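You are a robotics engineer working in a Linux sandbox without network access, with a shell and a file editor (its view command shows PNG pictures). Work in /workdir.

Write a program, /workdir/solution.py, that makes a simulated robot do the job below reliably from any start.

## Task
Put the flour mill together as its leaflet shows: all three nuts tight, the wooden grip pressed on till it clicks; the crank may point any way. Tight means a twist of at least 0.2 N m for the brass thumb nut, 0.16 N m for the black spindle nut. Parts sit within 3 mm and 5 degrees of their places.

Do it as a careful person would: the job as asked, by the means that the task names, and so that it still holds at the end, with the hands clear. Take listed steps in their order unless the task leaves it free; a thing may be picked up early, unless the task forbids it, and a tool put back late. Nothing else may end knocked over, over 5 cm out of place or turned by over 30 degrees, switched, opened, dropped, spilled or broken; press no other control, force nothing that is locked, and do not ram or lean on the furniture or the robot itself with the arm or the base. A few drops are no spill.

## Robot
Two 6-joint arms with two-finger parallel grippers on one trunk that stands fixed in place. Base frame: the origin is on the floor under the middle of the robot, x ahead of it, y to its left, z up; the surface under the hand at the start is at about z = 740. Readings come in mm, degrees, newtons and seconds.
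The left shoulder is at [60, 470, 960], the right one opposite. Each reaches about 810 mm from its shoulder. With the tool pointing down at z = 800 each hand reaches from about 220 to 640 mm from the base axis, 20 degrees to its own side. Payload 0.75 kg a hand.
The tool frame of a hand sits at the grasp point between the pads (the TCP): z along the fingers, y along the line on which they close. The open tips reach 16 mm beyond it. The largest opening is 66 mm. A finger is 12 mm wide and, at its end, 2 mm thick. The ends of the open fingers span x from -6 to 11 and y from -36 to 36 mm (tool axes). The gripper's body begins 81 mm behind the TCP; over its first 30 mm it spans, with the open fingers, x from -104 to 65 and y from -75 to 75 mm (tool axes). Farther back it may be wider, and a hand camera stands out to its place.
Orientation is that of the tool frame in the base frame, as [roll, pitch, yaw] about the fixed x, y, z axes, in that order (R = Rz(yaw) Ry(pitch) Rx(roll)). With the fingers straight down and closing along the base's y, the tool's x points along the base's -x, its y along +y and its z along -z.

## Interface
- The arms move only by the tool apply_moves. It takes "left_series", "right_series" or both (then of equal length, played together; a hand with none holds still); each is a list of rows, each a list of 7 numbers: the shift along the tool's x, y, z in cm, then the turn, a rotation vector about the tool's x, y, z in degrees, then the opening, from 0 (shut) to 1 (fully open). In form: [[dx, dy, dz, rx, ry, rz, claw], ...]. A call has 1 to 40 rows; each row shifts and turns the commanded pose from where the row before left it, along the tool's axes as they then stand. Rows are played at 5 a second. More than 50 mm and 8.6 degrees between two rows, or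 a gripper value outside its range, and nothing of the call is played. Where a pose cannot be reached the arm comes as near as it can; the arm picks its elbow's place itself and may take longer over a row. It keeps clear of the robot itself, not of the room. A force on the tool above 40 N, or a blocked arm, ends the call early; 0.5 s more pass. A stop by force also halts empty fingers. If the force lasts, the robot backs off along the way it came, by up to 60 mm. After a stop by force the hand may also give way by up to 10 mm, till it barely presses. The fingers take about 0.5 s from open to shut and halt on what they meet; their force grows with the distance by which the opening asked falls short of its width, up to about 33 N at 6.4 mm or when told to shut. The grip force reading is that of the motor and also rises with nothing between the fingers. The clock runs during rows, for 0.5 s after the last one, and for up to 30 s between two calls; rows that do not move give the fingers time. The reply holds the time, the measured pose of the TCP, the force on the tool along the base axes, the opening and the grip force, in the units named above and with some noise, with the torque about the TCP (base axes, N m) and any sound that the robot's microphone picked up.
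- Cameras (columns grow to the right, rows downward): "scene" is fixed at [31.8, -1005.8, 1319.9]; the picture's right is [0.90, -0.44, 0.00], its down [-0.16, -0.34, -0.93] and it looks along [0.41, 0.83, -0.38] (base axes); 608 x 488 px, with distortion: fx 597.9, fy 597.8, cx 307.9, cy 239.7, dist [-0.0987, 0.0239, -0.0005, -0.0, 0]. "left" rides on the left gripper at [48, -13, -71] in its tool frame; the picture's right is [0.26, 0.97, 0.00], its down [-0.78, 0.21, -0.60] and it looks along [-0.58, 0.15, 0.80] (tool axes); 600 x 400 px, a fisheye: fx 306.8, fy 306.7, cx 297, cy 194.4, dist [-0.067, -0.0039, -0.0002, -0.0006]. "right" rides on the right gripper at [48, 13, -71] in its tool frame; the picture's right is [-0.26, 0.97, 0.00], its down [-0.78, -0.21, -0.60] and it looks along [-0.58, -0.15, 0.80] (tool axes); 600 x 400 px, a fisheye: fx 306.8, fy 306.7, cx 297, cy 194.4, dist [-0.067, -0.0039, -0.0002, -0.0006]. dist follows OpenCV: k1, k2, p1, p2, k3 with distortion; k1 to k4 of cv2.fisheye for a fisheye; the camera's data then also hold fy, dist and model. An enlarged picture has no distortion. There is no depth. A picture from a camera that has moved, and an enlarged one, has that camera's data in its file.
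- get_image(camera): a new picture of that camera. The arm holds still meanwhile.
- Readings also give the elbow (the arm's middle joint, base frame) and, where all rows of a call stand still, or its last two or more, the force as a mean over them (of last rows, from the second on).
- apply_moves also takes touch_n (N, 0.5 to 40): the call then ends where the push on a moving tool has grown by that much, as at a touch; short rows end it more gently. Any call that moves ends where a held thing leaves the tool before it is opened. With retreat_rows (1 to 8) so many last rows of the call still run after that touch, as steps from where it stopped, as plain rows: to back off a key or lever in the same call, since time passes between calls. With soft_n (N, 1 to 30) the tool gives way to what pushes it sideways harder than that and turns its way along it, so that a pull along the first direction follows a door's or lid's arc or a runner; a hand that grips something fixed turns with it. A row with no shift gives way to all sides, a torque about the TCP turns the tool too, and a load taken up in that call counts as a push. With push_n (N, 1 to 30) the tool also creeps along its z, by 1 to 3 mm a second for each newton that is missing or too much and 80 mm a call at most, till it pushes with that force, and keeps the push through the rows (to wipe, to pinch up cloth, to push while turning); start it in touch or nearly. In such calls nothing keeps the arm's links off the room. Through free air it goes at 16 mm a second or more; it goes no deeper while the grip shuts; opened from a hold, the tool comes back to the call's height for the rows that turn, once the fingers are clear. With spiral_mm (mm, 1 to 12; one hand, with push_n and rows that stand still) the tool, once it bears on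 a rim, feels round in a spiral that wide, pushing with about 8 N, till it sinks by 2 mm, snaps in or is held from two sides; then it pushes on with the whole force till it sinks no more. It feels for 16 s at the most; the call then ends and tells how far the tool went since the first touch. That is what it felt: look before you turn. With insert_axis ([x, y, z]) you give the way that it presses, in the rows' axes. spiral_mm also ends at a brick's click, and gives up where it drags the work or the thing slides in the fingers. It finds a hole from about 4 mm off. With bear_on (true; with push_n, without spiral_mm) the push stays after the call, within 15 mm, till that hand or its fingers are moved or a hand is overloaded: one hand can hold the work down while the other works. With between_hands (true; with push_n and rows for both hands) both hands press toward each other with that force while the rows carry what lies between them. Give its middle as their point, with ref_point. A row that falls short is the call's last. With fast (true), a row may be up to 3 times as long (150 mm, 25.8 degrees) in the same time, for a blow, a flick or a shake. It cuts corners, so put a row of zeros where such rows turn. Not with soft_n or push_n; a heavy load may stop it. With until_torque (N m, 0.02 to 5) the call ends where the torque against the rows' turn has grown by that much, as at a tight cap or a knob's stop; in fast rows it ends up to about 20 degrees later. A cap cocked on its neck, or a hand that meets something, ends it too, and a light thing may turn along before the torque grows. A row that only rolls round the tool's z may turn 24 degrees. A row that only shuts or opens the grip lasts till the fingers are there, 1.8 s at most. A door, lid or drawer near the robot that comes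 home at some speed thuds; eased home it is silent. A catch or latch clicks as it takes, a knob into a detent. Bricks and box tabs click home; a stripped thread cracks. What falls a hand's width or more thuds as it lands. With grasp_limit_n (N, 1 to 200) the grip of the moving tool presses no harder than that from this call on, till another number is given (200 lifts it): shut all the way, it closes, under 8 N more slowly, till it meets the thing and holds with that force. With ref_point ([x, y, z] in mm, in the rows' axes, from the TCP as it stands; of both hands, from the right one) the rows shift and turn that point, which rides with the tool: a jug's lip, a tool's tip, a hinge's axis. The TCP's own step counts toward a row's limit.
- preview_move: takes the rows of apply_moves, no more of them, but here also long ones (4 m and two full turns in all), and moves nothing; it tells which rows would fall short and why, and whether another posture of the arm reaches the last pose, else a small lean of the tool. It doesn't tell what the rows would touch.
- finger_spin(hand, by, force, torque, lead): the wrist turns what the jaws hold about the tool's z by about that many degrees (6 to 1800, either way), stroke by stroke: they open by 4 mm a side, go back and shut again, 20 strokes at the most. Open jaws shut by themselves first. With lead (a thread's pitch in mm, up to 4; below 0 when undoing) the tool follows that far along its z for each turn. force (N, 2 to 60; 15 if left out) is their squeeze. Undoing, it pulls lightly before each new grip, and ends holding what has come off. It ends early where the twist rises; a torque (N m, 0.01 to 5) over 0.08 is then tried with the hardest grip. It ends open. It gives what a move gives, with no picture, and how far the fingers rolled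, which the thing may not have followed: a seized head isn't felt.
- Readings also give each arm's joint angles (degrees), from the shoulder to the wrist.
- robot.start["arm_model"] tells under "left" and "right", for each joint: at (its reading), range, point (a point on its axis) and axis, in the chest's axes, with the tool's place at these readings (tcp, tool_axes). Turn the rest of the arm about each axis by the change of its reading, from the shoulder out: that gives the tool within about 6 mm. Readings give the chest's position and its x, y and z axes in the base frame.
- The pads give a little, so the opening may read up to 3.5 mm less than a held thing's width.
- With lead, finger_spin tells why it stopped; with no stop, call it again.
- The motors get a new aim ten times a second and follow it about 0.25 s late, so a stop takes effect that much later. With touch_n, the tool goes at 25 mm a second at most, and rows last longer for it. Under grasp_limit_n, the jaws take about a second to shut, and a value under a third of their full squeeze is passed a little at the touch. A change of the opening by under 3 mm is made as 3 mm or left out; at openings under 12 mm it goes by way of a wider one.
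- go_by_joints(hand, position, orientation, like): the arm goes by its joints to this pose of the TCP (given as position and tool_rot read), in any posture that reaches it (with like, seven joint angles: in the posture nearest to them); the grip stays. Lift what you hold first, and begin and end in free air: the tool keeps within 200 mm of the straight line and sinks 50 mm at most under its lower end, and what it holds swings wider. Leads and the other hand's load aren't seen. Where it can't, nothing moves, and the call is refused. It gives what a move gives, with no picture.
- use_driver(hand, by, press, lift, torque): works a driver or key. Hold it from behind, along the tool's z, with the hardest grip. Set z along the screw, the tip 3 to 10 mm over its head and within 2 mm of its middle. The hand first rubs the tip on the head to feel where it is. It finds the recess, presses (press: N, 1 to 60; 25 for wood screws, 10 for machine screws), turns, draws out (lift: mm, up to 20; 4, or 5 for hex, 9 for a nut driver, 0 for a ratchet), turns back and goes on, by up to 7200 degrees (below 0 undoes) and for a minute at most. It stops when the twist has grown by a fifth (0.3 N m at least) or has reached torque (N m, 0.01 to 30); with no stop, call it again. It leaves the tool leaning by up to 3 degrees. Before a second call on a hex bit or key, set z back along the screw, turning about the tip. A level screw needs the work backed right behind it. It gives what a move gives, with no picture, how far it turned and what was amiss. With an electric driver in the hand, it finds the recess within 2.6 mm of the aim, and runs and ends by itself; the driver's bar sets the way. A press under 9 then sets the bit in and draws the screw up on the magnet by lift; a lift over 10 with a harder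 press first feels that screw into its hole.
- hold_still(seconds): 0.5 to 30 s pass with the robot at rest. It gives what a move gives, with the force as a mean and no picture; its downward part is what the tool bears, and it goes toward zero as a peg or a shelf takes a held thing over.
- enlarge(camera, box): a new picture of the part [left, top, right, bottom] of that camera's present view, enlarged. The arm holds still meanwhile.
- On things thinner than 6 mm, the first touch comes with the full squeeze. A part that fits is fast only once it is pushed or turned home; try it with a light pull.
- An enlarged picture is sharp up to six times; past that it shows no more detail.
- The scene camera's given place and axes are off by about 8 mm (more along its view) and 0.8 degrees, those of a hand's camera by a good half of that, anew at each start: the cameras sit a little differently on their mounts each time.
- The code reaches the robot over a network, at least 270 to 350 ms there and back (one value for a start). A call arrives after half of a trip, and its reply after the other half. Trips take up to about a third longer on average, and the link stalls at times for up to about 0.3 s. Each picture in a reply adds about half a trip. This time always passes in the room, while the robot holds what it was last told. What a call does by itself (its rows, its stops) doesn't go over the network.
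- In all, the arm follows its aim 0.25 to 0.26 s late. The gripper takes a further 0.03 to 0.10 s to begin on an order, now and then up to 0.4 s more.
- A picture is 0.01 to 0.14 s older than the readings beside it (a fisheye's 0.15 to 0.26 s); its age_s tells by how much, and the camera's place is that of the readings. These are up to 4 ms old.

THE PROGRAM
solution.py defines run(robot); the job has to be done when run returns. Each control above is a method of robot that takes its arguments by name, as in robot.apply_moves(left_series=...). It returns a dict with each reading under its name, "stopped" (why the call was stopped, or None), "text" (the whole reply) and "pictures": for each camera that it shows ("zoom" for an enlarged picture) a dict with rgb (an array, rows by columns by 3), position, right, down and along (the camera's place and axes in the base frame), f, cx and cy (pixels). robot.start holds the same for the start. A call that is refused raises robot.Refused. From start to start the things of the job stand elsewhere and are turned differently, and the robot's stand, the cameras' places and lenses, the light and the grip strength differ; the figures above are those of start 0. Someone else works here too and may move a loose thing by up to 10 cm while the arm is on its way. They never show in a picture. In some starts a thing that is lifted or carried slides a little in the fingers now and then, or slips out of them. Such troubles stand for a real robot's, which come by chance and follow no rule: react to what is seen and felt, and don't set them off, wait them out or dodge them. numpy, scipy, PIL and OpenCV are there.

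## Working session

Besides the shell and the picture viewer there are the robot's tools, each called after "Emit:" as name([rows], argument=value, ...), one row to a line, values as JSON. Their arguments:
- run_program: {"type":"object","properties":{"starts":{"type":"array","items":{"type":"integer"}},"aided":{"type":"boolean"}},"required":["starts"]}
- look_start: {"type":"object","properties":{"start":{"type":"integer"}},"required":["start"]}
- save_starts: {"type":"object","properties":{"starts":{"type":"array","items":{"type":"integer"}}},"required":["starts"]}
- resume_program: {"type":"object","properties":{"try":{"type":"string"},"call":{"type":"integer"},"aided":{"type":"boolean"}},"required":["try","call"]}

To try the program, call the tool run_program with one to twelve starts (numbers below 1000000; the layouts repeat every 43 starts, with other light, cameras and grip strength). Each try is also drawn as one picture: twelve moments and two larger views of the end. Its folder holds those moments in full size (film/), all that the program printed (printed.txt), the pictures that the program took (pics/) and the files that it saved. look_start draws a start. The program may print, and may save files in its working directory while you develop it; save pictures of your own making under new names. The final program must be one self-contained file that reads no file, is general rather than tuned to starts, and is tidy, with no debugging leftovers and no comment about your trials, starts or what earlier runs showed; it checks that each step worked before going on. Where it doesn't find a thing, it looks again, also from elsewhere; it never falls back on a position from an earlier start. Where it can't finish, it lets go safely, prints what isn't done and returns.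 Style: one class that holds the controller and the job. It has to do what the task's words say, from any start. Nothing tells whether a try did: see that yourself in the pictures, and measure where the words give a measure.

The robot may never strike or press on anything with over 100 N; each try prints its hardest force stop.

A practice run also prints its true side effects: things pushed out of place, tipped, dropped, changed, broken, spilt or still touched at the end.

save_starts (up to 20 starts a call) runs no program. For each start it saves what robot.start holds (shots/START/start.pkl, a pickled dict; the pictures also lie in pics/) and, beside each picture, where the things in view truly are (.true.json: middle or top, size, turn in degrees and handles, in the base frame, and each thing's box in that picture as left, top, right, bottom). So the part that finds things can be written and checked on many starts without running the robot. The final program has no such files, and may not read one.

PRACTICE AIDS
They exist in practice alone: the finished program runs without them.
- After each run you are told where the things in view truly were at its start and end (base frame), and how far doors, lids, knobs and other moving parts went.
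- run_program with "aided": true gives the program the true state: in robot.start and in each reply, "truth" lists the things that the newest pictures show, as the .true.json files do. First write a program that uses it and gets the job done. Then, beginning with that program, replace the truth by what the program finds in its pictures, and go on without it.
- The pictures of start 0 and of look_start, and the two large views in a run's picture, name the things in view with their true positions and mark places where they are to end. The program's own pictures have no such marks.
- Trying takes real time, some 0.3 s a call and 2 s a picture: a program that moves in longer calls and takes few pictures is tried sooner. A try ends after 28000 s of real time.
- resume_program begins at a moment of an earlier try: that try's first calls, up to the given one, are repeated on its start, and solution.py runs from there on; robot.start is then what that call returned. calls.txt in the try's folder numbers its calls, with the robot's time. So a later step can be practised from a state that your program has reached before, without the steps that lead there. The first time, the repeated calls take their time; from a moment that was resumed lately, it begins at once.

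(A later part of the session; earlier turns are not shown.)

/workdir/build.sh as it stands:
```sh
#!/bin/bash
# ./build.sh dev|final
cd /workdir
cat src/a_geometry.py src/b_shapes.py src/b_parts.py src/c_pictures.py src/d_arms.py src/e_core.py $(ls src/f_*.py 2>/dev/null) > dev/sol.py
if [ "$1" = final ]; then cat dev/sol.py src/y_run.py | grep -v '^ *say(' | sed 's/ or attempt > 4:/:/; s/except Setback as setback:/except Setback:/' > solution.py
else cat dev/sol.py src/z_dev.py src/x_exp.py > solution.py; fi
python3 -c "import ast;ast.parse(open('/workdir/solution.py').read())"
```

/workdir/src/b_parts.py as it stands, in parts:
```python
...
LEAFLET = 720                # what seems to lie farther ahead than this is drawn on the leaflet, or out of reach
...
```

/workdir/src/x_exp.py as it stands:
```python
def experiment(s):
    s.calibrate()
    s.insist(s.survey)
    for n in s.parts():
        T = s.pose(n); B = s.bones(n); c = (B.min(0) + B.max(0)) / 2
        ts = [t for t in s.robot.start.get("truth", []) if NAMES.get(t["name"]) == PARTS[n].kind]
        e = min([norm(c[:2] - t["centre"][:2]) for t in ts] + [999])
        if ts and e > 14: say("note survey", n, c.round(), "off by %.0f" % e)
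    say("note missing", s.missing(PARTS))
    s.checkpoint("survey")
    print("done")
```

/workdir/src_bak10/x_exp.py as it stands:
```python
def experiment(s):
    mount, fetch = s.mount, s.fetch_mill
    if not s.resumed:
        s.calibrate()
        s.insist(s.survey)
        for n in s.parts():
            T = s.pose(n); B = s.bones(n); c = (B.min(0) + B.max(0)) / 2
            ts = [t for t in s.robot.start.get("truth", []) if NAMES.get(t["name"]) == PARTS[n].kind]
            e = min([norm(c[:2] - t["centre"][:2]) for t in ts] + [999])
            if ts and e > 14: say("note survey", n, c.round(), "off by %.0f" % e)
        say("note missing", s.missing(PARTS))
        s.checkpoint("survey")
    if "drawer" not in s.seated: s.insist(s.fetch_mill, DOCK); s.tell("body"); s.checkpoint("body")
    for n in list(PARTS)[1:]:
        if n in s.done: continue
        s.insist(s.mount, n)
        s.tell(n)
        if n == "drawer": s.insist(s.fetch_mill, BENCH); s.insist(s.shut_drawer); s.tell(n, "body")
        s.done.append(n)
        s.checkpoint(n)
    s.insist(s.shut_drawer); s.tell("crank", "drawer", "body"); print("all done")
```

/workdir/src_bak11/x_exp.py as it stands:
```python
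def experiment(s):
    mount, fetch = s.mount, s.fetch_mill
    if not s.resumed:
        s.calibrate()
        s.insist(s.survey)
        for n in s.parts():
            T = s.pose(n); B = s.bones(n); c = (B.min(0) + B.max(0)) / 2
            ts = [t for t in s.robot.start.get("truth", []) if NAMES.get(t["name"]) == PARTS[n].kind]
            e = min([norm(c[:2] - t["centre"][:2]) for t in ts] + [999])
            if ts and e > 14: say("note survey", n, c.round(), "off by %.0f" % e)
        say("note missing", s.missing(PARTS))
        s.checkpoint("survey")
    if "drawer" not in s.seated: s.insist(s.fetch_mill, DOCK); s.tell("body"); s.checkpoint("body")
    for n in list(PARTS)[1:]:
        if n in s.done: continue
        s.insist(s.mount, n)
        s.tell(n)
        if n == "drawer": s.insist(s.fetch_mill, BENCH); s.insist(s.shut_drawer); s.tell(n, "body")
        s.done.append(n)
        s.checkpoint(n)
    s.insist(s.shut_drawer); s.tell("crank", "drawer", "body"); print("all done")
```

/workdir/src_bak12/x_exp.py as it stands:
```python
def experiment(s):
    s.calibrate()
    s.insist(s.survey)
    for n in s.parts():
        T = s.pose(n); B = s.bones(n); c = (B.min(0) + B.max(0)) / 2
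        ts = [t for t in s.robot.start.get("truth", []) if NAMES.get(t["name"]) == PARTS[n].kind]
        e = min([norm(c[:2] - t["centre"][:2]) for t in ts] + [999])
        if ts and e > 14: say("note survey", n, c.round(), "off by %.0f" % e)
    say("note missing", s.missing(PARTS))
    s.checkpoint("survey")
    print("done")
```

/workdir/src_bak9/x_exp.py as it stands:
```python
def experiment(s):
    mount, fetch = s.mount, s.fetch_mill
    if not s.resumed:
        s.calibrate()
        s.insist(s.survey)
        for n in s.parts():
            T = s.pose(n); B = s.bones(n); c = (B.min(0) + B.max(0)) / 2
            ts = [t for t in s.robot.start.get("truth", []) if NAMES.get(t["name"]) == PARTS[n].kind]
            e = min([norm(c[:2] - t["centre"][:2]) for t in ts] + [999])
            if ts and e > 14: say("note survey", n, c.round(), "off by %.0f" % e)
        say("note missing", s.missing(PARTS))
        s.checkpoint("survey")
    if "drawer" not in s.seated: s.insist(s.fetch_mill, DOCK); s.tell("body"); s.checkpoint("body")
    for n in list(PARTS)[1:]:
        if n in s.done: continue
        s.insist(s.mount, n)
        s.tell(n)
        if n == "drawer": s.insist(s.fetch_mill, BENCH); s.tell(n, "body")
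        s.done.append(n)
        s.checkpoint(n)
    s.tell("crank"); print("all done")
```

Emit:
run_program(starts=[28,60,87,69,71,72], aided=true)

```text
start 28: the program ran to its end; ended at 165 s after 49 calls; force stops 0; side effects: none; picture: runs/054_start28/film.png
truly, at the start (base frame, mm): red mill body middle [526.0, 25.0, 835.0], turned -80.0 degrees; flour drawer middle [500.0, -155.0, 767.0], turned -90.0 degrees; grey millstone middle [447.0, 213.0, 759.0], turned -92.0 degrees; brass bush middle [533.0, 340.0, 754.0], turned -92.0 degrees; drive shaft middle [661.0, 189.0, 798.0], turned -92.0 degrees; beige millstone middle [452.0, 323.0, 760.0], turned -92.0 degrees; wooden stone casing middle [557.0, 207.0, 771.0], turned -92.0 degrees; copper hopper middle [639.0, 317.0, 770.0], turned -92.0 degrees; black pillar middle [677.0, -180.0, 791.0], turned -90.0 degrees; black pillar middle [677.0, -280.0, 791.0], turned -90.0 degrees; red bridge bar middle [620.0, -230.0, 762.0], turned -90.0 degrees; mill crank middle [558.0, -278.0, 765.0], turned -90.0 degrees; brass thumb nut middle [500.0, -235.0, 757.0], turned -90.0 degrees; brass thumb nut middle [500.0, -305.0, 757.0], turned -90.0 degrees; black spindle nut middle [440.0, -235.0, 758.0], turned -90.0 degrees; wooden crank grip middle [440.0, -305.0, 770.0], turned -90.0 degrees
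truly, at the end (base frame, mm): red mill body middle [526.0, 25.0, 835.0], turned -80.0 degrees; flour drawer middle [500.0, -155.0, 767.0], turned -90.0 degrees; grey millstone middle [447.0, 213.0, 759.0], turned -92.0 degrees; brass bush middle [533.0, 340.0, 754.0], turned -92.0 degrees; drive shaft middle [661.0, 189.0, 798.0], turned -92.0 degrees; beige millstone middle [452.0, 323.0, 760.0], turned -92.0 degrees; wooden stone casing middle [557.0, 207.0, 771.0], turned -92.0 degrees; copper hopper middle [639.0, 317.0, 770.0], turned -92.0 degrees; black pillar middle [677.0, -180.0, 791.0], turned -90.0 degrees; black pillar middle [677.0, -280.0, 791.0], turned -90.0 degrees; red bridge bar middle [620.0, -230.0, 762.0], turned -90.0 degrees; mill crank middle [558.0, -278.0, 765.0], turned -90.0 degrees; brass thumb nut middle [500.0, -235.0, 757.0], turned -90.0 degrees; brass thumb nut middle [500.0, -305.0, 757.0], turned -90.0 degrees; black spindle nut middle [440.0, -235.0, 758.0], turned -90.0 degrees; wooden crank grip middle [440.0, -305.0, 770.0], turned -90.0 degrees
done

start 60: the program ran to its end; ended at 175 s after 64 calls; force stops 0; side effects: none; picture: runs/054_start60/film.png
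truly, at the start (base frame, mm): red mill body middle [548.0, -2.0, 835.0], turned -96.0 degrees; flour drawer middle [500.0, -155.0, 767.0], turned -90.0 degrees; grey millstone middle [434.0, 204.0, 759.0], turned -90.0 degrees; brass bush middle [514.0, 334.0, 754.0], turned -90.0 degrees; drive shaft middle [649.0, 189.0, 798.0], turned -90.0 degrees; beige millstone middle [434.0, 314.0, 760.0], turned -90.0 degrees; wooden stone casing middle [544.0, 202.0, 771.0], turned -90.0 degrees; copper hopper middle [621.0, 316.0, 770.0], turned -90.0 degrees; black pillar middle [677.0, -180.0, 791.0], turned -90.0 degrees; black pillar middle [677.0, -280.0, 791.0], turned -90.0 degrees; red bridge bar middle [620.0, -230.0, 762.0], turned -90.0 degrees; mill crank middle [558.0, -278.0, 765.0], turned -90.0 degrees; brass thumb nut middle [500.0, -235.0, 757.0], turned -90.0 degrees; brass thumb nut middle [500.0, -305.0, 757.0], turned -90.0 degrees; black spindle nut middle [440.0, -235.0, 758.0], turned -90.0 degrees; wooden crank grip middle [440.0, -305.0, 770.0], turned -90.0 degrees
truly, at the end (base frame, mm): red mill body middle [548.0, -2.0, 835.0], turned -96.0 degrees; flour drawer middle [500.0, -155.0, 767.0], turned -90.0 degrees; grey millstone middle [434.0, 204.0, 759.0], turned -90.0 degrees; brass bush middle [514.0, 334.0, 754.0], turned -90.0 degrees; drive shaft middle [649.0, 189.0, 798.0], turned -90.0 degrees; beige millstone middle [434.0, 314.0, 760.0], turned -90.0 degrees; wooden stone casing middle [544.0, 202.0, 771.0], turned -90.0 degrees; copper hopper middle [621.0, 316.0, 770.0], turned -90.0 degrees; black pillar middle [677.0, -180.0, 791.0], turned -90.0 degrees; black pillar middle [677.0, -280.0, 791.0], turned -90.0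 degrees; red bridge bar middle [620.0, -230.0, 762.0], turned -90.0 degrees; mill crank middle [558.0, -278.0, 765.0], turned -90.0 degrees; brass thumb nut middle [500.0, -235.0, 757.0], turned -90.0 degrees; brass thumb nut middle [500.0, -305.0, 757.0], turned -90.0 degrees; black spindle nut middle [440.0, -235.0, 758.0], turned -90.0 degrees; wooden crank grip middle [440.0, -305.0, 770.0], turned -90.0 degrees
done

start 87: the program ran to its end; ended at 170 s after 56 calls; force stops 0; side effects: none; picture: runs/054_start87/film.png
truly, at the start (base frame, mm): red mill body middle [535.0, 21.0, 835.0], turned -125.0 degrees; flour drawer middle [500.0, -155.0, 767.0], turned -90.0 degrees; grey millstone middle [443.0, 204.0, 759.0], turned -87.0 degrees; brass bush middle [516.0, 338.0, 754.0], turned -87.0 degrees; drive shaft middle [658.0, 201.0, 798.0], turned -87.0 degrees; beige millstone middle [437.0, 314.0, 760.0], turned -87.0 degrees; wooden stone casing middle [553.0, 208.0, 771.0], turned -87.0 degrees; copper hopper middle [624.0, 326.0, 770.0], turned -87.0 degrees; black pillar middle [677.0, -180.0, 791.0], turned -90.0 degrees; black pillar middle [677.0, -280.0, 791.0], turned -90.0 degrees; red bridge bar middle [620.0, -230.0, 762.0], turned -90.0 degrees; mill crank middle [558.0, -278.0, 765.0], turned -90.0 degrees; brass thumb nut middle [500.0, -235.0, 757.0], turned -90.0 degrees; brass thumb nut middle [500.0, -305.0, 757.0], turned -90.0 degrees; black spindle nut middle [440.0, -235.0, 758.0], turned -90.0 degrees; wooden crank grip middle [440.0, -305.0, 770.0], turned -90.0 degrees
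truly, at the end (base frame, mm): red mill body middle [535.0, 21.0, 835.0], turned -125.0 degrees; flour drawer middle [500.0, -155.0, 767.0], turned -90.0 degrees; grey millstone middle [443.0, 204.0, 759.0], turned -87.0 degrees; brass bush middle [516.0, 338.0, 754.0], turned -87.0 degrees; drive shaft middle [658.0, 201.0, 798.0], turned -87.0 degrees; beige millstone middle [437.0, 314.0, 760.0], turned -87.0 degrees; wooden stone casing middle [553.0, 208.0, 771.0], turned -87.0 degrees; copper hopper middle [624.0, 326.0, 770.0], turned -87.0 degrees; black pillar middle [677.0, -180.0, 791.0], turned -90.0 degrees; black pillar middle [677.0, -280.0, 791.0], turned -90.0 degrees; red bridge bar middle [620.0, -230.0, 762.0], turned -90.0 degrees; mill crank middle [558.0, -278.0, 765.0], turned -90.0 degrees; brass thumb nut middle [500.0, -235.0, 757.0], turned -90.0 degrees; brass thumb nut middle [500.0, -305.0, 757.0], turned -90.0 degrees; black spindle nut middle [440.0, -235.0, 758.0], turned -90.0 degrees; wooden crank grip middle [440.0, -305.0, 770.0], turned -90.0 degrees
done

start 69: the program ran to its end; ended at 176 s after 53 calls; force stops 0; side effects: none; picture: runs/054_start69/film.png
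truly, at the start (base frame, mm): red mill body middle [558.0, 20.0, 835.0], turned -89.0 degrees; flour drawer middle [500.0, -155.0, 767.0], turned -90.0 degrees; grey millstone middle [450.0, 204.0, 759.0], turned -87.0 degrees; brass bush middle [524.0, 337.0, 754.0], turned -87.0 degrees; drive shaft middle [665.0, 198.0, 798.0], turned -87.0 degrees; beige millstone middle [445.0, 314.0, 760.0], turned -87.0 degrees; wooden stone casing middle [560.0, 207.0, 771.0], turned -87.0 degrees; copper hopper middle [632.0, 324.0, 770.0], turned -87.0 degrees; black pillar middle [677.0, -180.0, 791.0], turned -90.0 degrees; black pillar middle [677.0, -280.0, 791.0], turned -90.0 degrees; red bridge bar middle [620.0, -230.0, 762.0], turned -90.0 degrees; mill crank middle [558.0, -278.0, 765.0], turned -90.0 degrees; brass thumb nut middle [500.0, -235.0, 757.0], turned -90.0 degrees; brass thumb nut middle [500.0, -305.0, 757.0], turned -90.0 degrees; black spindle nut middle [440.0, -235.0, 758.0], turned -90.0 degrees; wooden crank grip middle [440.0, -305.0, 770.0], turned -90.0 degrees
truly, at the end (base frame, mm): red mill body middle [558.0, 20.0, 835.0], turned -89.0 degrees; flour drawer middle [500.0, -155.0, 767.0], turned -90.0 degrees; grey millstone middle [450.0, 204.0, 759.0], turned -87.0 degrees; brass bush middle [524.0, 337.0, 754.0], turned -87.0 degrees; drive shaft middle [665.0, 198.0, 798.0], turned -87.0 degrees; beige millstone middle [445.0, 314.0, 760.0], turned -87.0 degrees; wooden stone casing middle [560.0, 207.0, 771.0], turned -87.0 degrees; copper hopper middle [632.0, 324.0, 770.0], turned -87.0 degrees; black pillar middle [677.0, -180.0, 791.0], turned -90.0 degrees; black pillar middle [677.0, -280.0, 791.0], turned -90.0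 degrees; red bridge bar middle [620.0, -230.0, 762.0], turned -90.0 degrees; mill crank middle [558.0, -278.0, 765.0], turned -90.0 degrees; brass thumb nut middle [500.0, -235.0, 757.0], turned -90.0 degrees; brass thumb nut middle [500.0, -305.0, 757.0], turned -90.0 degrees; black spindle nut middle [440.0, -235.0, 758.0], turned -90.0 degrees; wooden crank grip middle [440.0, -305.0, 770.0], turned -90.0 degrees
done

start 71: the program ran to its end; ended at 173 s after 59 calls; force stops 0; side effects: none; picture: runs/054_start71/film.png
truly, at the start (base frame, mm): red mill body middle [526.0, 25.0, 835.0], turned -80.0 degrees; flour drawer middle [500.0, -155.0, 767.0], turned -90.0 degrees; grey millstone middle [447.0, 213.0, 759.0], turned -92.0 degrees; brass bush middle [533.0, 340.0, 754.0], turned -92.0 degrees; drive shaft middle [661.0, 189.0, 798.0], turned -92.0 degrees; beige millstone middle [452.0, 323.0, 760.0], turned -92.0 degrees; wooden stone casing middle [557.0, 207.0, 771.0], turned -92.0 degrees; copper hopper middle [639.0, 317.0, 770.0], turned -92.0 degrees; black pillar middle [677.0, -180.0, 791.0], turned -90.0 degrees; black pillar middle [677.0, -280.0, 791.0], turned -90.0 degrees; red bridge bar middle [620.0, -230.0, 762.0], turned -90.0 degrees; mill crank middle [558.0, -278.0, 765.0], turned -90.0 degrees; brass thumb nut middle [500.0, -235.0, 757.0], turned -90.0 degrees; brass thumb nut middle [500.0, -305.0, 757.0], turned -90.0 degrees; black spindle nut middle [440.0, -235.0, 758.0], turned -90.0 degrees; wooden crank grip middle [440.0, -305.0, 770.0], turned -90.0 degrees
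truly, at the end (base frame, mm): red mill body middle [526.0, 25.0, 835.0], turned -80.0 degrees; flour drawer middle [500.0, -155.0, 767.0], turned -90.0 degrees; grey millstone middle [447.0, 213.0, 759.0], turned -92.0 degrees; brass bush middle [533.0, 340.0, 754.0], turned -92.0 degrees; drive shaft middle [661.0, 189.0, 798.0], turned -92.0 degrees; beige millstone middle [452.0, 323.0, 760.0], turned -92.0 degrees; wooden stone casing middle [557.0, 207.0, 771.0], turned -92.0 degrees; copper hopper middle [639.0, 317.0, 770.0], turned -92.0 degrees; black pillar middle [677.0, -180.0, 791.0], turned -90.0 degrees; black pillar middle [677.0, -280.0, 791.0], turned -90.0 degrees; red bridge bar middle [620.0, -230.0, 762.0], turned -90.0 degrees; mill crank middle [558.0, -278.0, 765.0], turned -90.0 degrees; brass thumb nut middle [500.0, -235.0, 757.0], turned -90.0 degrees; brass thumb nut middle [500.0, -305.0, 757.0], turned -90.0 degrees; black spindle nut middle [440.0, -235.0, 758.0], turned -90.0 degrees; wooden crank grip middle [440.0, -305.0, 770.0], turned -90.0 degrees
done

start 72: the program ran to its end; ended at 175 s after 56 calls; force stops 0; side effects: none; picture: runs/054_start72/film.png
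truly, at the start (base frame, mm): red mill body middle [596.0, 49.0, 835.0], turned -91.0 degrees; flour drawer middle [500.0, -155.0, 767.0], turned -90.0 degrees; grey millstone middle [439.0, 203.0, 759.0], turned -88.0 degrees; brass bush middle [514.0, 336.0, 754.0], turned -88.0 degrees; drive shaft middle [654.0, 195.0, 798.0], turned -88.0 degrees; beige millstone middle [435.0, 313.0, 760.0], turned -88.0 degrees; wooden stone casing middle [549.0, 205.0, 771.0], turned -88.0 degrees; copper hopper middle [622.0, 321.0, 770.0], turned -88.0 degrees; black pillar middle [677.0, -180.0, 791.0], turned -90.0 degrees; black pillar middle [677.0, -280.0, 791.0], turned -90.0 degrees; red bridge bar middle [620.0, -230.0, 762.0], turned -90.0 degrees; mill crank middle [558.0, -278.0, 765.0], turned -90.0 degrees; brass thumb nut middle [500.0, -235.0, 757.0], turned -90.0 degrees; brass thumb nut middle [500.0, -305.0, 757.0], turned -90.0 degrees; black spindle nut middle [440.0, -235.0, 758.0], turned -90.0 degrees; wooden crank grip middle [440.0, -305.0, 770.0], turned -90.0 degrees
truly, at the end (base frame, mm): red mill body middle [596.0, 49.0, 835.0], turned -91.0 degrees; flour drawer middle [500.0, -155.0, 767.0], turned -90.0 degrees; grey millstone middle [439.0, 203.0, 759.0], turned -88.0 degrees; brass bush middle [514.0, 336.0, 754.0], turned -88.0 degrees; drive shaft middle [654.0, 195.0, 798.0], turned -88.0 degrees; beige millstone middle [435.0, 313.0, 760.0], turned -88.0 degrees; wooden stone casing middle [549.0, 205.0, 771.0], turned -88.0 degrees; copper hopper middle [622.0, 321.0, 770.0], turned -88.0 degrees; black pillar middle [677.0, -180.0, 791.0], turned -90.0 degrees; black pillar middle [677.0, -280.0, 791.0], turned -90.0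 degrees; red bridge bar middle [620.0, -230.0, 762.0], turned -90.0 degrees; mill crank middle [558.0, -278.0, 765.0], turned -90.0 degrees; brass thumb nut middle [500.0, -235.0, 757.0], turned -90.0 degrees; brass thumb nut middle [500.0, -305.0, 757.0], turned -90.0 degrees; black spindle nut middle [440.0, -235.0, 758.0], turned -90.0 degrees; wooden crank grip middle [440.0, -305.0, 770.0], turned -90.0 degrees
done
```

```bash
cd /workdir; grep "^note" runs/054*/log.txt; for d in runs/054*; do echo $d $(grep adopted $d/log.txt | sed -E 's/.*adopted ([a-z ]+)[12]? ?\(.*\] \[(.*)\]/\1\2/' | tr -d ' ' | tr '\n' ' '); done
```

```text
runs/054_start28/log.txt:note survey drawer [ 515. -152.  768.] off by 15
runs/054_start28/log.txt:note missing []
runs/054_start60/log.txt:note missing []
runs/054_start69/log.txt:note survey drawer [ 517. -153.  768.] off by 17
runs/054_start69/log.txt:note missing []
runs/054_start71/log.txt:note survey drawer [ 515. -154.  768.] off by 15
runs/054_start71/log.txt:note missing []
runs/054_start72/log.txt:note survey drawer [ 518. -152.  768.] off by 18
runs/054_start72/log.txt:note missing []
runs/054_start87/log.txt:note missing []
runs/054_start28 body0.81 bush0.92 casing0.94 hopper0.9 drawer0.86 pillar0.82 pillar0.9 bridge0.88 thumbnut0.9 thumbnut0.92 spindlenut0.84 crank0.88 greystone0.64 shaft0.72 beigestone0.74 grip0.75
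runs/054_start60 body0.79 bush0.86 casing0.84 hopper0.89 drawer0.9 pillar0.95 bridge0.85 thumbnut0.9 thumbnut0.9 pillar0.95 crank0.81 spindlenut0.82 grip0.85 greystone0.71 shaft0.73 beigestone0.78
runs/054_start69 body0.79 bush0.89 casing0.87 hopper0.88 drawer0.91 pillar0.94 pillar0.83 bridge0.86 thumbnut0.91 thumbnut0.87 spindlenut0.82 grip0.85 greystone0.67 shaft0.75 beigestone0.77 crank0.78
runs/054_start71 body0.82 bush0.9 casing0.94 hopper0.9 drawer0.88 pillar0.88 bridge0.87 thumbnut0.93 thumbnut0.92 spindlenut0.86 pillar0.93 grip0.81 greystone0.67 shaft0.72 beigestone0.74 crank0.77
runs/054_start72 body0.86 bush0.93 casing0.95 hopper0.91 drawer0.88 pillar0.86 bridge0.85 thumbnut0.9 thumbnut0.91 spindlenut0.82 grip0.81 pillar0.92 crank0.84 greystone0.61 shaft0.75 beigestone0.74
runs/054_start87 body0.81 bush0.85 casing0.86 hopper0.89 drawer0.89 pillar0.93 pillar0.92 bridge0.87 thumbnut0.91 thumbnut0.9 spindlenut0.81 grip0.86 greystone0.68 shaft0.71 beigestone0.79 crank0.78
```

```bash
cd /workdir
cp src/x_full.txt src/x_exp.py; ./build.sh dev
```

```text
(no output)
```

Emit:
run_program(starts=[24,26,28], aided=true)

```text
start 24: the program ran to its end; ended at 2129 s after 1019 calls; force stops 0; side effects: none; picture: runs/055_start24/film.png
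truly, at the start (base frame, mm): red mill body middle [538.0, 16.0, 835.0], turned -119.0 degrees; flour drawer middle [500.0, -155.0, 767.0], turned -90.0 degrees; grey millstone middle [432.0, 199.0, 759.0], turned -90.0 degrees; brass bush middle [512.0, 329.0, 754.0], turned -90.0 degrees; drive shaft middle [646.0, 183.0, 798.0], turned -90.0 degrees; beige millstone middle [432.0, 309.0, 760.0], turned -90.0 degrees; wooden stone casing middle [542.0, 197.0, 771.0], turned -90.0 degrees; copper hopper middle [619.0, 310.0, 770.0], turned -90.0 degrees; black pillar middle [677.0, -180.0, 791.0], turned -90.0 degrees; black pillar middle [677.0, -280.0, 791.0], turned -90.0 degrees; red bridge bar middle [620.0, -230.0, 762.0], turned -90.0 degrees; mill crank middle [558.0, -278.0, 765.0], turned -90.0 degrees; brass thumb nut middle [500.0, -235.0, 757.0], turned -90.0 degrees; brass thumb nut middle [500.0, -305.0, 757.0], turned -90.0 degrees; black spindle nut middle [440.0, -235.0, 758.0], turned -90.0 degrees; wooden crank grip middle [440.0, -305.0, 770.0], turned -90.0 degrees
truly, at the end (base frame, mm): red mill body middle [298.0, -1.0, 835.0], turned -28.0 degrees; flour drawer middle [283.0, -27.0, 768.0], turned -28.0 degrees; grey millstone middle [298.0, 0.0, 804.0], turned -110.0 degrees; brass bush middle [298.0, 0.0, 817.0], turned -133.0 degrees; drive shaft middle [298.0, 0.0, 870.0], turned -163.0 degrees; beige millstone middle [298.0, 0.0, 823.0], turned -101.0 degrees; wooden stone casing middle [297.0, -1.0, 816.0], turned -87.0 degrees; copper hopper middle [297.0, -2.0, 854.0], turned -121.0 degrees; black pillar middle [241.0, 29.0, 836.0], turned -42.0 degrees; black pillar middle [354.0, -31.0, 836.0], turned -55.0 degrees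; red bridge bar middle [297.0, 0.0, 881.0], turned -28.0 degrees; mill crank middle [290.0, -37.0, 919.0], turned -102.0 degrees; brass thumb nut middle [354.0, -31.0, 892.0], turned -66.0 degrees; brass thumb nut middle [241.0, 29.0, 892.0], turned -89.0 degrees; black spindle nut middle [298.0, -1.0, 927.0], turned 175.0 degrees; wooden crank grip middle [282.0, -75.0, 933.0], turned -57.0 degrees
all done

start 26: the program ran to its end; ended at 2311 s after 1075 calls; force stops 0; side effects: none; picture: runs/055_start26/film.png
truly, at the start (base frame, mm): red mill body middle [558.0, 20.0, 835.0], turned -89.0 degrees; flour drawer middle [500.0, -155.0, 767.0], turned -90.0 degrees; grey millstone middle [450.0, 204.0, 759.0], turned -87.0 degrees; brass bush middle [524.0, 337.0, 754.0], turned -87.0 degrees; drive shaft middle [665.0, 199.0, 798.0], turned -87.0 degrees; beige millstone middle [445.0, 314.0, 760.0], turned -87.0 degrees; wooden stone casing middle [560.0, 207.0, 771.0], turned -87.0 degrees; copper hopper middle [632.0, 324.0, 770.0], turned -87.0 degrees; black pillar middle [677.0, -180.0, 791.0], turned -90.0 degrees; black pillar middle [677.0, -280.0, 791.0], turned -90.0 degrees; red bridge bar middle [620.0, -230.0, 762.0], turned -90.0 degrees; mill crank middle [558.0, -278.0, 765.0], turned -90.0 degrees; brass thumb nut middle [500.0, -235.0, 757.0], turned -90.0 degrees; brass thumb nut middle [500.0, -305.0, 757.0], turned -90.0 degrees; black spindle nut middle [440.0, -235.0, 758.0], turned -90.0 degrees; wooden crank grip middle [440.0, -305.0, 770.0], turned -90.0 degrees
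truly, at the end (base frame, mm): red mill body middle [300.0, -5.0, 835.0], turned -30.0 degrees; flour drawer middle [284.0, -30.0, 768.0], turned -30.0 degrees; grey millstone middle [299.0, -5.0, 804.0], turned -106.0 degrees; brass bush middle [300.0, -4.0, 817.0], turned -147.0 degrees; drive shaft middle [300.0, -5.0, 870.0], turned -162.0 degrees; beige millstone middle [299.0, -4.0, 823.0], turned -101.0 degrees; wooden stone casing middle [299.0, -5.0, 816.0], turned -99.0 degrees; copper hopper middle [299.0, -6.0, 854.0], turned -115.0 degrees; black pillar middle [244.0, 27.0, 836.0], turned -135.0 degrees; black pillar middle [355.0, -37.0, 836.0], turned 40.0 degrees; red bridge bar middle [300.0, -5.0, 881.0], turned -30.0 degrees; mill crank middle [293.0, -41.0, 919.0], turned -102.0 degrees; brass thumb nut middle [355.0, -36.0, 892.0], turned -179.0 degrees; brass thumb nut middle [244.0, 27.0, 892.0], turned -75.0 degrees; black spindle nut middle [300.0, -5.0, 927.0], turned -129.0 degrees; wooden crank grip middle [284.0, -80.0, 933.0], turned -47.0 degrees
all done

start 28: the program ran to its end; ended at 1975 s after 971 calls; force stops 0; side effects: none; picture: runs/055_start28/film.png
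truly, at the start (base frame, mm): red mill body middle [526.0, 25.0, 835.0], turned -80.0 degrees; flour drawer middle [500.0, -155.0, 767.0], turned -90.0 degrees; grey millstone middle [447.0, 213.0, 759.0], turned -92.0 degrees; brass bush middle [533.0, 340.0, 754.0], turned -92.0 degrees; drive shaft middle [661.0, 189.0, 798.0], turned -92.0 degrees; beige millstone middle [452.0, 323.0, 760.0], turned -92.0 degrees; wooden stone casing middle [557.0, 207.0, 771.0], turned -92.0 degrees; copper hopper middle [639.0, 317.0, 770.0], turned -92.0 degrees; black pillar middle [677.0, -180.0, 791.0], turned -90.0 degrees; black pillar middle [677.0, -280.0, 791.0], turned -90.0 degrees; red bridge bar middle [620.0, -230.0, 762.0], turned -90.0 degrees; mill crank middle [558.0, -278.0, 765.0], turned -90.0 degrees; brass thumb nut middle [500.0, -235.0, 757.0], turned -90.0 degrees; brass thumb nut middle [500.0, -305.0, 757.0], turned -90.0 degrees; black spindle nut middle [440.0, -235.0, 758.0], turned -90.0 degrees; wooden crank grip middle [440.0, -305.0, 770.0], turned -90.0 degrees
truly, at the end (base frame, mm): red mill body middle [299.0, 0.0, 835.0], turned -30.0 degrees; flour drawer middle [283.0, -26.0, 768.0], turned -30.0 degrees; grey millstone middle [299.0, 0.0, 804.0], turned -125.0 degrees; brass bush middle [299.0, 0.0, 817.0], turned -148.0 degrees; drive shaft middle [299.0, 0.0, 870.0], turned -172.0 degrees; beige millstone middle [299.0, 0.0, 823.0], turned -107.0 degrees; wooden stone casing middle [298.0, 0.0, 816.0], turned -97.0 degrees; copper hopper middle [299.0, -1.0, 854.0], turned -114.0 degrees; black pillar middle [354.0, -33.0, 836.0], turned -63.0 degrees; black pillar middle [244.0, 31.0, 836.0], turned -39.0 degrees; red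 bridge bar middle [299.0, 0.0, 881.0], turned -30.0 degrees; mill crank middle [285.0, -35.0, 919.0], turned -113.0 degrees; brass thumb nut middle [354.0, -32.0, 892.0], turned -68.0 degrees; brass thumb nut middle [243.0, 32.0, 892.0], turned 12.0 degrees; black spindle nut middle [299.0, 0.0, 927.0], turned 170.0 degrees; wooden crank grip middle [270.0, -71.0, 933.0], turned -50.0 degrees
all done
```

```bash
cd /workdir; grep -E "^note|adopted|guesses" runs/055*/log.txt | awk '!/adopted/ || /0\.45|0\.62/ || NR>0' | grep -vE "^[^ ]*: +adopted .*\(0\.8,\)" | cut -c6-190 | head -60
```

```text
055_start24/log.txt:   guesses [('body', 0.78, 3, 544, 32, 735)]
055_start24/log.txt:   guesses [('body', 0.79, 5, 556, 13, 737), ('body', 0.78, 3, 544, 32, 735)]
055_start24/log.txt:   guesses [('body', 0.79, 5, 556, 13, 737), ('body', 0.78, 3, 544, 32, 735)]
055_start24/log.txt:   adopted body (0.56, 0.12) [557.  13. 738.] [0.79]
055_start24/log.txt:   adopted grey stone (0.56, 0.12) [439. 197. 750.] [0.61]
055_start24/log.txt:   adopted shaft (0.56, 0.12) [655. 180. 753.] [0.7]
055_start24/log.txt:   adopted beige stone (0.56, 0.12) [440. 307. 749.] [0.77]
055_start24/log.txt:note survey drawer [ 516. -158.  769.] off by 16
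055_start24/log.txt:note missing []
055_start24/log.txt:note the thumb nut 1 slipped out
055_start24/log.txt:   guesses [('thumb nut', 0.69, 91, 471, -253, 765), ('thumb nut', 0.66, 86, 484, -263, 766), ('thumb nut', 0.17, 9, 707, -174, 753)]
055_start24/log.txt:   guesses [('thumb nut', 0.69, 91, 471, -253, 765), ('thumb nut', 0.66, 86, 484, -263, 766), ('thumb nut', 0.17, 9, 707, -174, 753)]
055_start24/log.txt:   adopted thumb nut 1 (0.56, 0.12) [ 471. -253.  766.] [0.69]
055_start26/log.txt:   guesses [('body', 0.79, 4, 547, 20, 733)]
055_start26/log.txt:   guesses [('body', 0.8, 4, 540, 29, 735), ('body', 0.79, 4, 547, 20, 733)]
055_start26/log.txt:   adopted grey stone (0.56, 0.12) [455. 206. 753.] [0.62]
055_start26/log.txt:   adopted shaft (0.56, 0.12) [671. 203. 752.] [0.72]
055_start26/log.txt:   adopted beige stone (0.56, 0.12) [450. 316. 751.] [0.78]
055_start26/log.txt:   adopted crank (0.56, 0.12) [ 568. -240.  749.] [0.78]
055_start26/log.txt:   adopted grip (0.56, 0.12) [ 450. -305.  747.] [0.79]
055_start26/log.txt:note survey drawer [ 519. -153.  768.] off by 19
055_start26/log.txt:note missing []
055_start26/log.txt:note the grey stone slipped out
055_start26/log.txt:   guesses [('grey stone', 0.65, 0, 549, 212, 784), ('grey stone', 0.52, 0, 450, 208, 750)]
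055_start26/log.txt:   guesses [('grey stone', 0.65, 0, 549, 212, 784), ('grey stone', 0.52, 0, 450, 208, 750)]
055_start26/log.txt:   guesses [('grey stone', 0.33, 109, 519, 227, 837), ('grey stone', 0.21, 7, 455, 207, 721), ('grey stone', 0.19, 106, 528, 220, 822)]
055_start26/log.txt:   guesses [('grey stone', 0.52, 1, 545, 210, 787), ('grey stone', 0.48, 70, 353, 64, 786), ('grey stone', 0.38, 3, 453, 208, 725), ('grey stone', 0.37, 4, 446, 210,
055_start26/log.txt:   guesses [('grey stone', 0.54, 0, 450, 207, 749), ('grey stone', 0.52, 1, 545, 210, 787), ('grey stone', 0.48, 70, 353, 64, 786), ('grey stone', 0.43, 0, 551, 209,
055_start26/log.txt:   guesses [('grey stone', 0.54, 0, 450, 207, 749), ('grey stone', 0.52, 1, 545, 210, 787), ('grey stone', 0.48, 70, 353, 64, 786), ('grey stone', 0.43, 0, 551, 209,
055_start26/log.txt:   guesses [('grey stone', 0.65, 0, 549, 212, 784), ('grey stone', 0.54, 0, 450, 207, 749), ('grey stone', 0.52, 1, 545, 210, 787), ('grey stone', 0.52, 0, 450, 208,
055_start26/log.txt:   adopted shaft (0.56, 0.12) [669. 201. 750.] [0.73]
055_start26/log.txt:   adopted beige stone (0.56, 0.12) [447. 316. 752.] [0.77]
055_start26/log.txt:   adopted crank (0.56, 0.12) [ 564. -240.  749.] [0.77]
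055_start26/log.txt:   adopted grip (0.56, 0.12) [ 446. -303.  747.] [0.79]
055_start26/log.txt:   guesses [('grey stone', 0.49, 11, 543, 210, 810), ('grey stone', 0.49, 100, 531, 206, 826), ('grey stone', 0.46, 89, 556, 201, 819), ('grey stone', 0.46, 91, 537,
055_start26/log.txt:   guesses [('grey stone', 0.72, 1, 449, 208, 750), ('grey stone', 0.59, 5, 547, 215, 799), ('grey stone', 0.51, 87, 541, 229, 821), ('grey stone', 0.49, 11, 543, 21
055_start26/log.txt:   guesses [('grey stone', 0.72, 1, 449, 208, 750), ('grey stone', 0.59, 5, 547, 215, 799), ('grey stone', 0.51, 87, 541, 229, 821), ('grey stone', 0.49, 11, 543, 21
055_start26/log.txt:   guesses [('grey stone', 0.72, 1, 449, 208, 750), ('grey stone', 0.59, 5, 547, 215, 799), ('grey stone', 0.55, 0, 449, 208, 751), ('grey stone', 0.51, 87, 541, 229
055_start26/log.txt:   guesses [('grey stone', 0.72, 1, 449, 208, 750), ('grey stone', 0.59, 5, 547, 215, 799), ('grey stone', 0.57, 0, 450, 208, 751), ('grey stone', 0.55, 0, 449, 208,
055_start26/log.txt:   guesses [('grey stone', 0.72, 1, 449, 208, 750), ('grey stone', 0.59, 5, 547, 215, 799), ('grey stone', 0.57, 0, 450, 208, 751), ('grey stone', 0.55, 0, 449, 208,
055_start26/log.txt:   guesses [('grey stone', 0.72, 1, 449, 208, 750), ('grey stone', 0.59, 5, 547, 215, 799), ('grey stone', 0.57, 0, 450, 208, 751), ('grey stone', 0.55, 0, 449, 208,
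055_start26/log.txt:   guesses [('grey stone', 0.72, 1, 449, 208, 750), ('grey stone', 0.59, 5, 547, 215, 799), ('grey stone', 0.57, 0, 450, 208, 751), ('grey stone', 0.55, 0, 449, 208,
055_start26/log.txt:   guesses [('grey stone', 0.72, 1, 449, 208, 750), ('grey stone', 0.59, 5, 547, 215, 799), ('grey stone', 0.57, 0, 450, 208, 751), ('grey stone', 0.55, 0, 449, 208,
055_start26/log.txt:   guesses [('grey stone', 0.72, 1, 449, 208, 750), ('grey stone', 0.62, 91, 331, -76, 827), ('grey stone', 0.62, 89, 346, -87, 832), ('grey stone', 0.59, 5, 547, 21
055_start26/log.txt:   guesses [('grey stone', 0.72, 1, 449, 208, 750), ('grey stone', 0.62, 91, 331, -76, 827), ('grey stone', 0.62, 89, 346, -87, 832), ('grey stone', 0.59, 5, 547, 21
055_start26/log.txt:   adopted grey stone (0.56, 0.12) [450. 208. 751.] [0.72]
055_start28/log.txt:   guesses [('body', 0.8, 1, 531, 18, 742)]
055_start28/log.txt:   adopted grey stone (0.56, 0.12) [448. 217. 751.] [0.64]
055_start28/log.txt:   adopted shaft (0.56, 0.12) [663. 197. 754.] [0.73]
055_start28/log.txt:   adopted beige stone (0.56, 0.12) [452. 328. 751.] [0.74]
055_start28/log.txt:   adopted grip (0.56, 0.12) [ 446. -303.  746.] [0.8]
055_start28/log.txt:note survey drawer [ 515. -152.  768.] off by 15
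055_start28/log.txt:note missing []
055_start28/log.txt:note the grey stone is not where it was
055_start28/log.txt:   guesses [('grey stone', 0.7, 0, 487, 249, 750), ('grey stone', 0.43, 2, 488, 249, 733)]
055_start28/log.txt:   guesses [('grey stone', 0.7, 0, 487, 249, 750), ('grey stone', 0.43, 2, 488, 249, 733)]
055_start28/log.txt:   adopted grey stone (0.56, 0.12) [487. 249. 750.] [0.7]
055_start28/log.txt:note the hopper slid in the fingers
```

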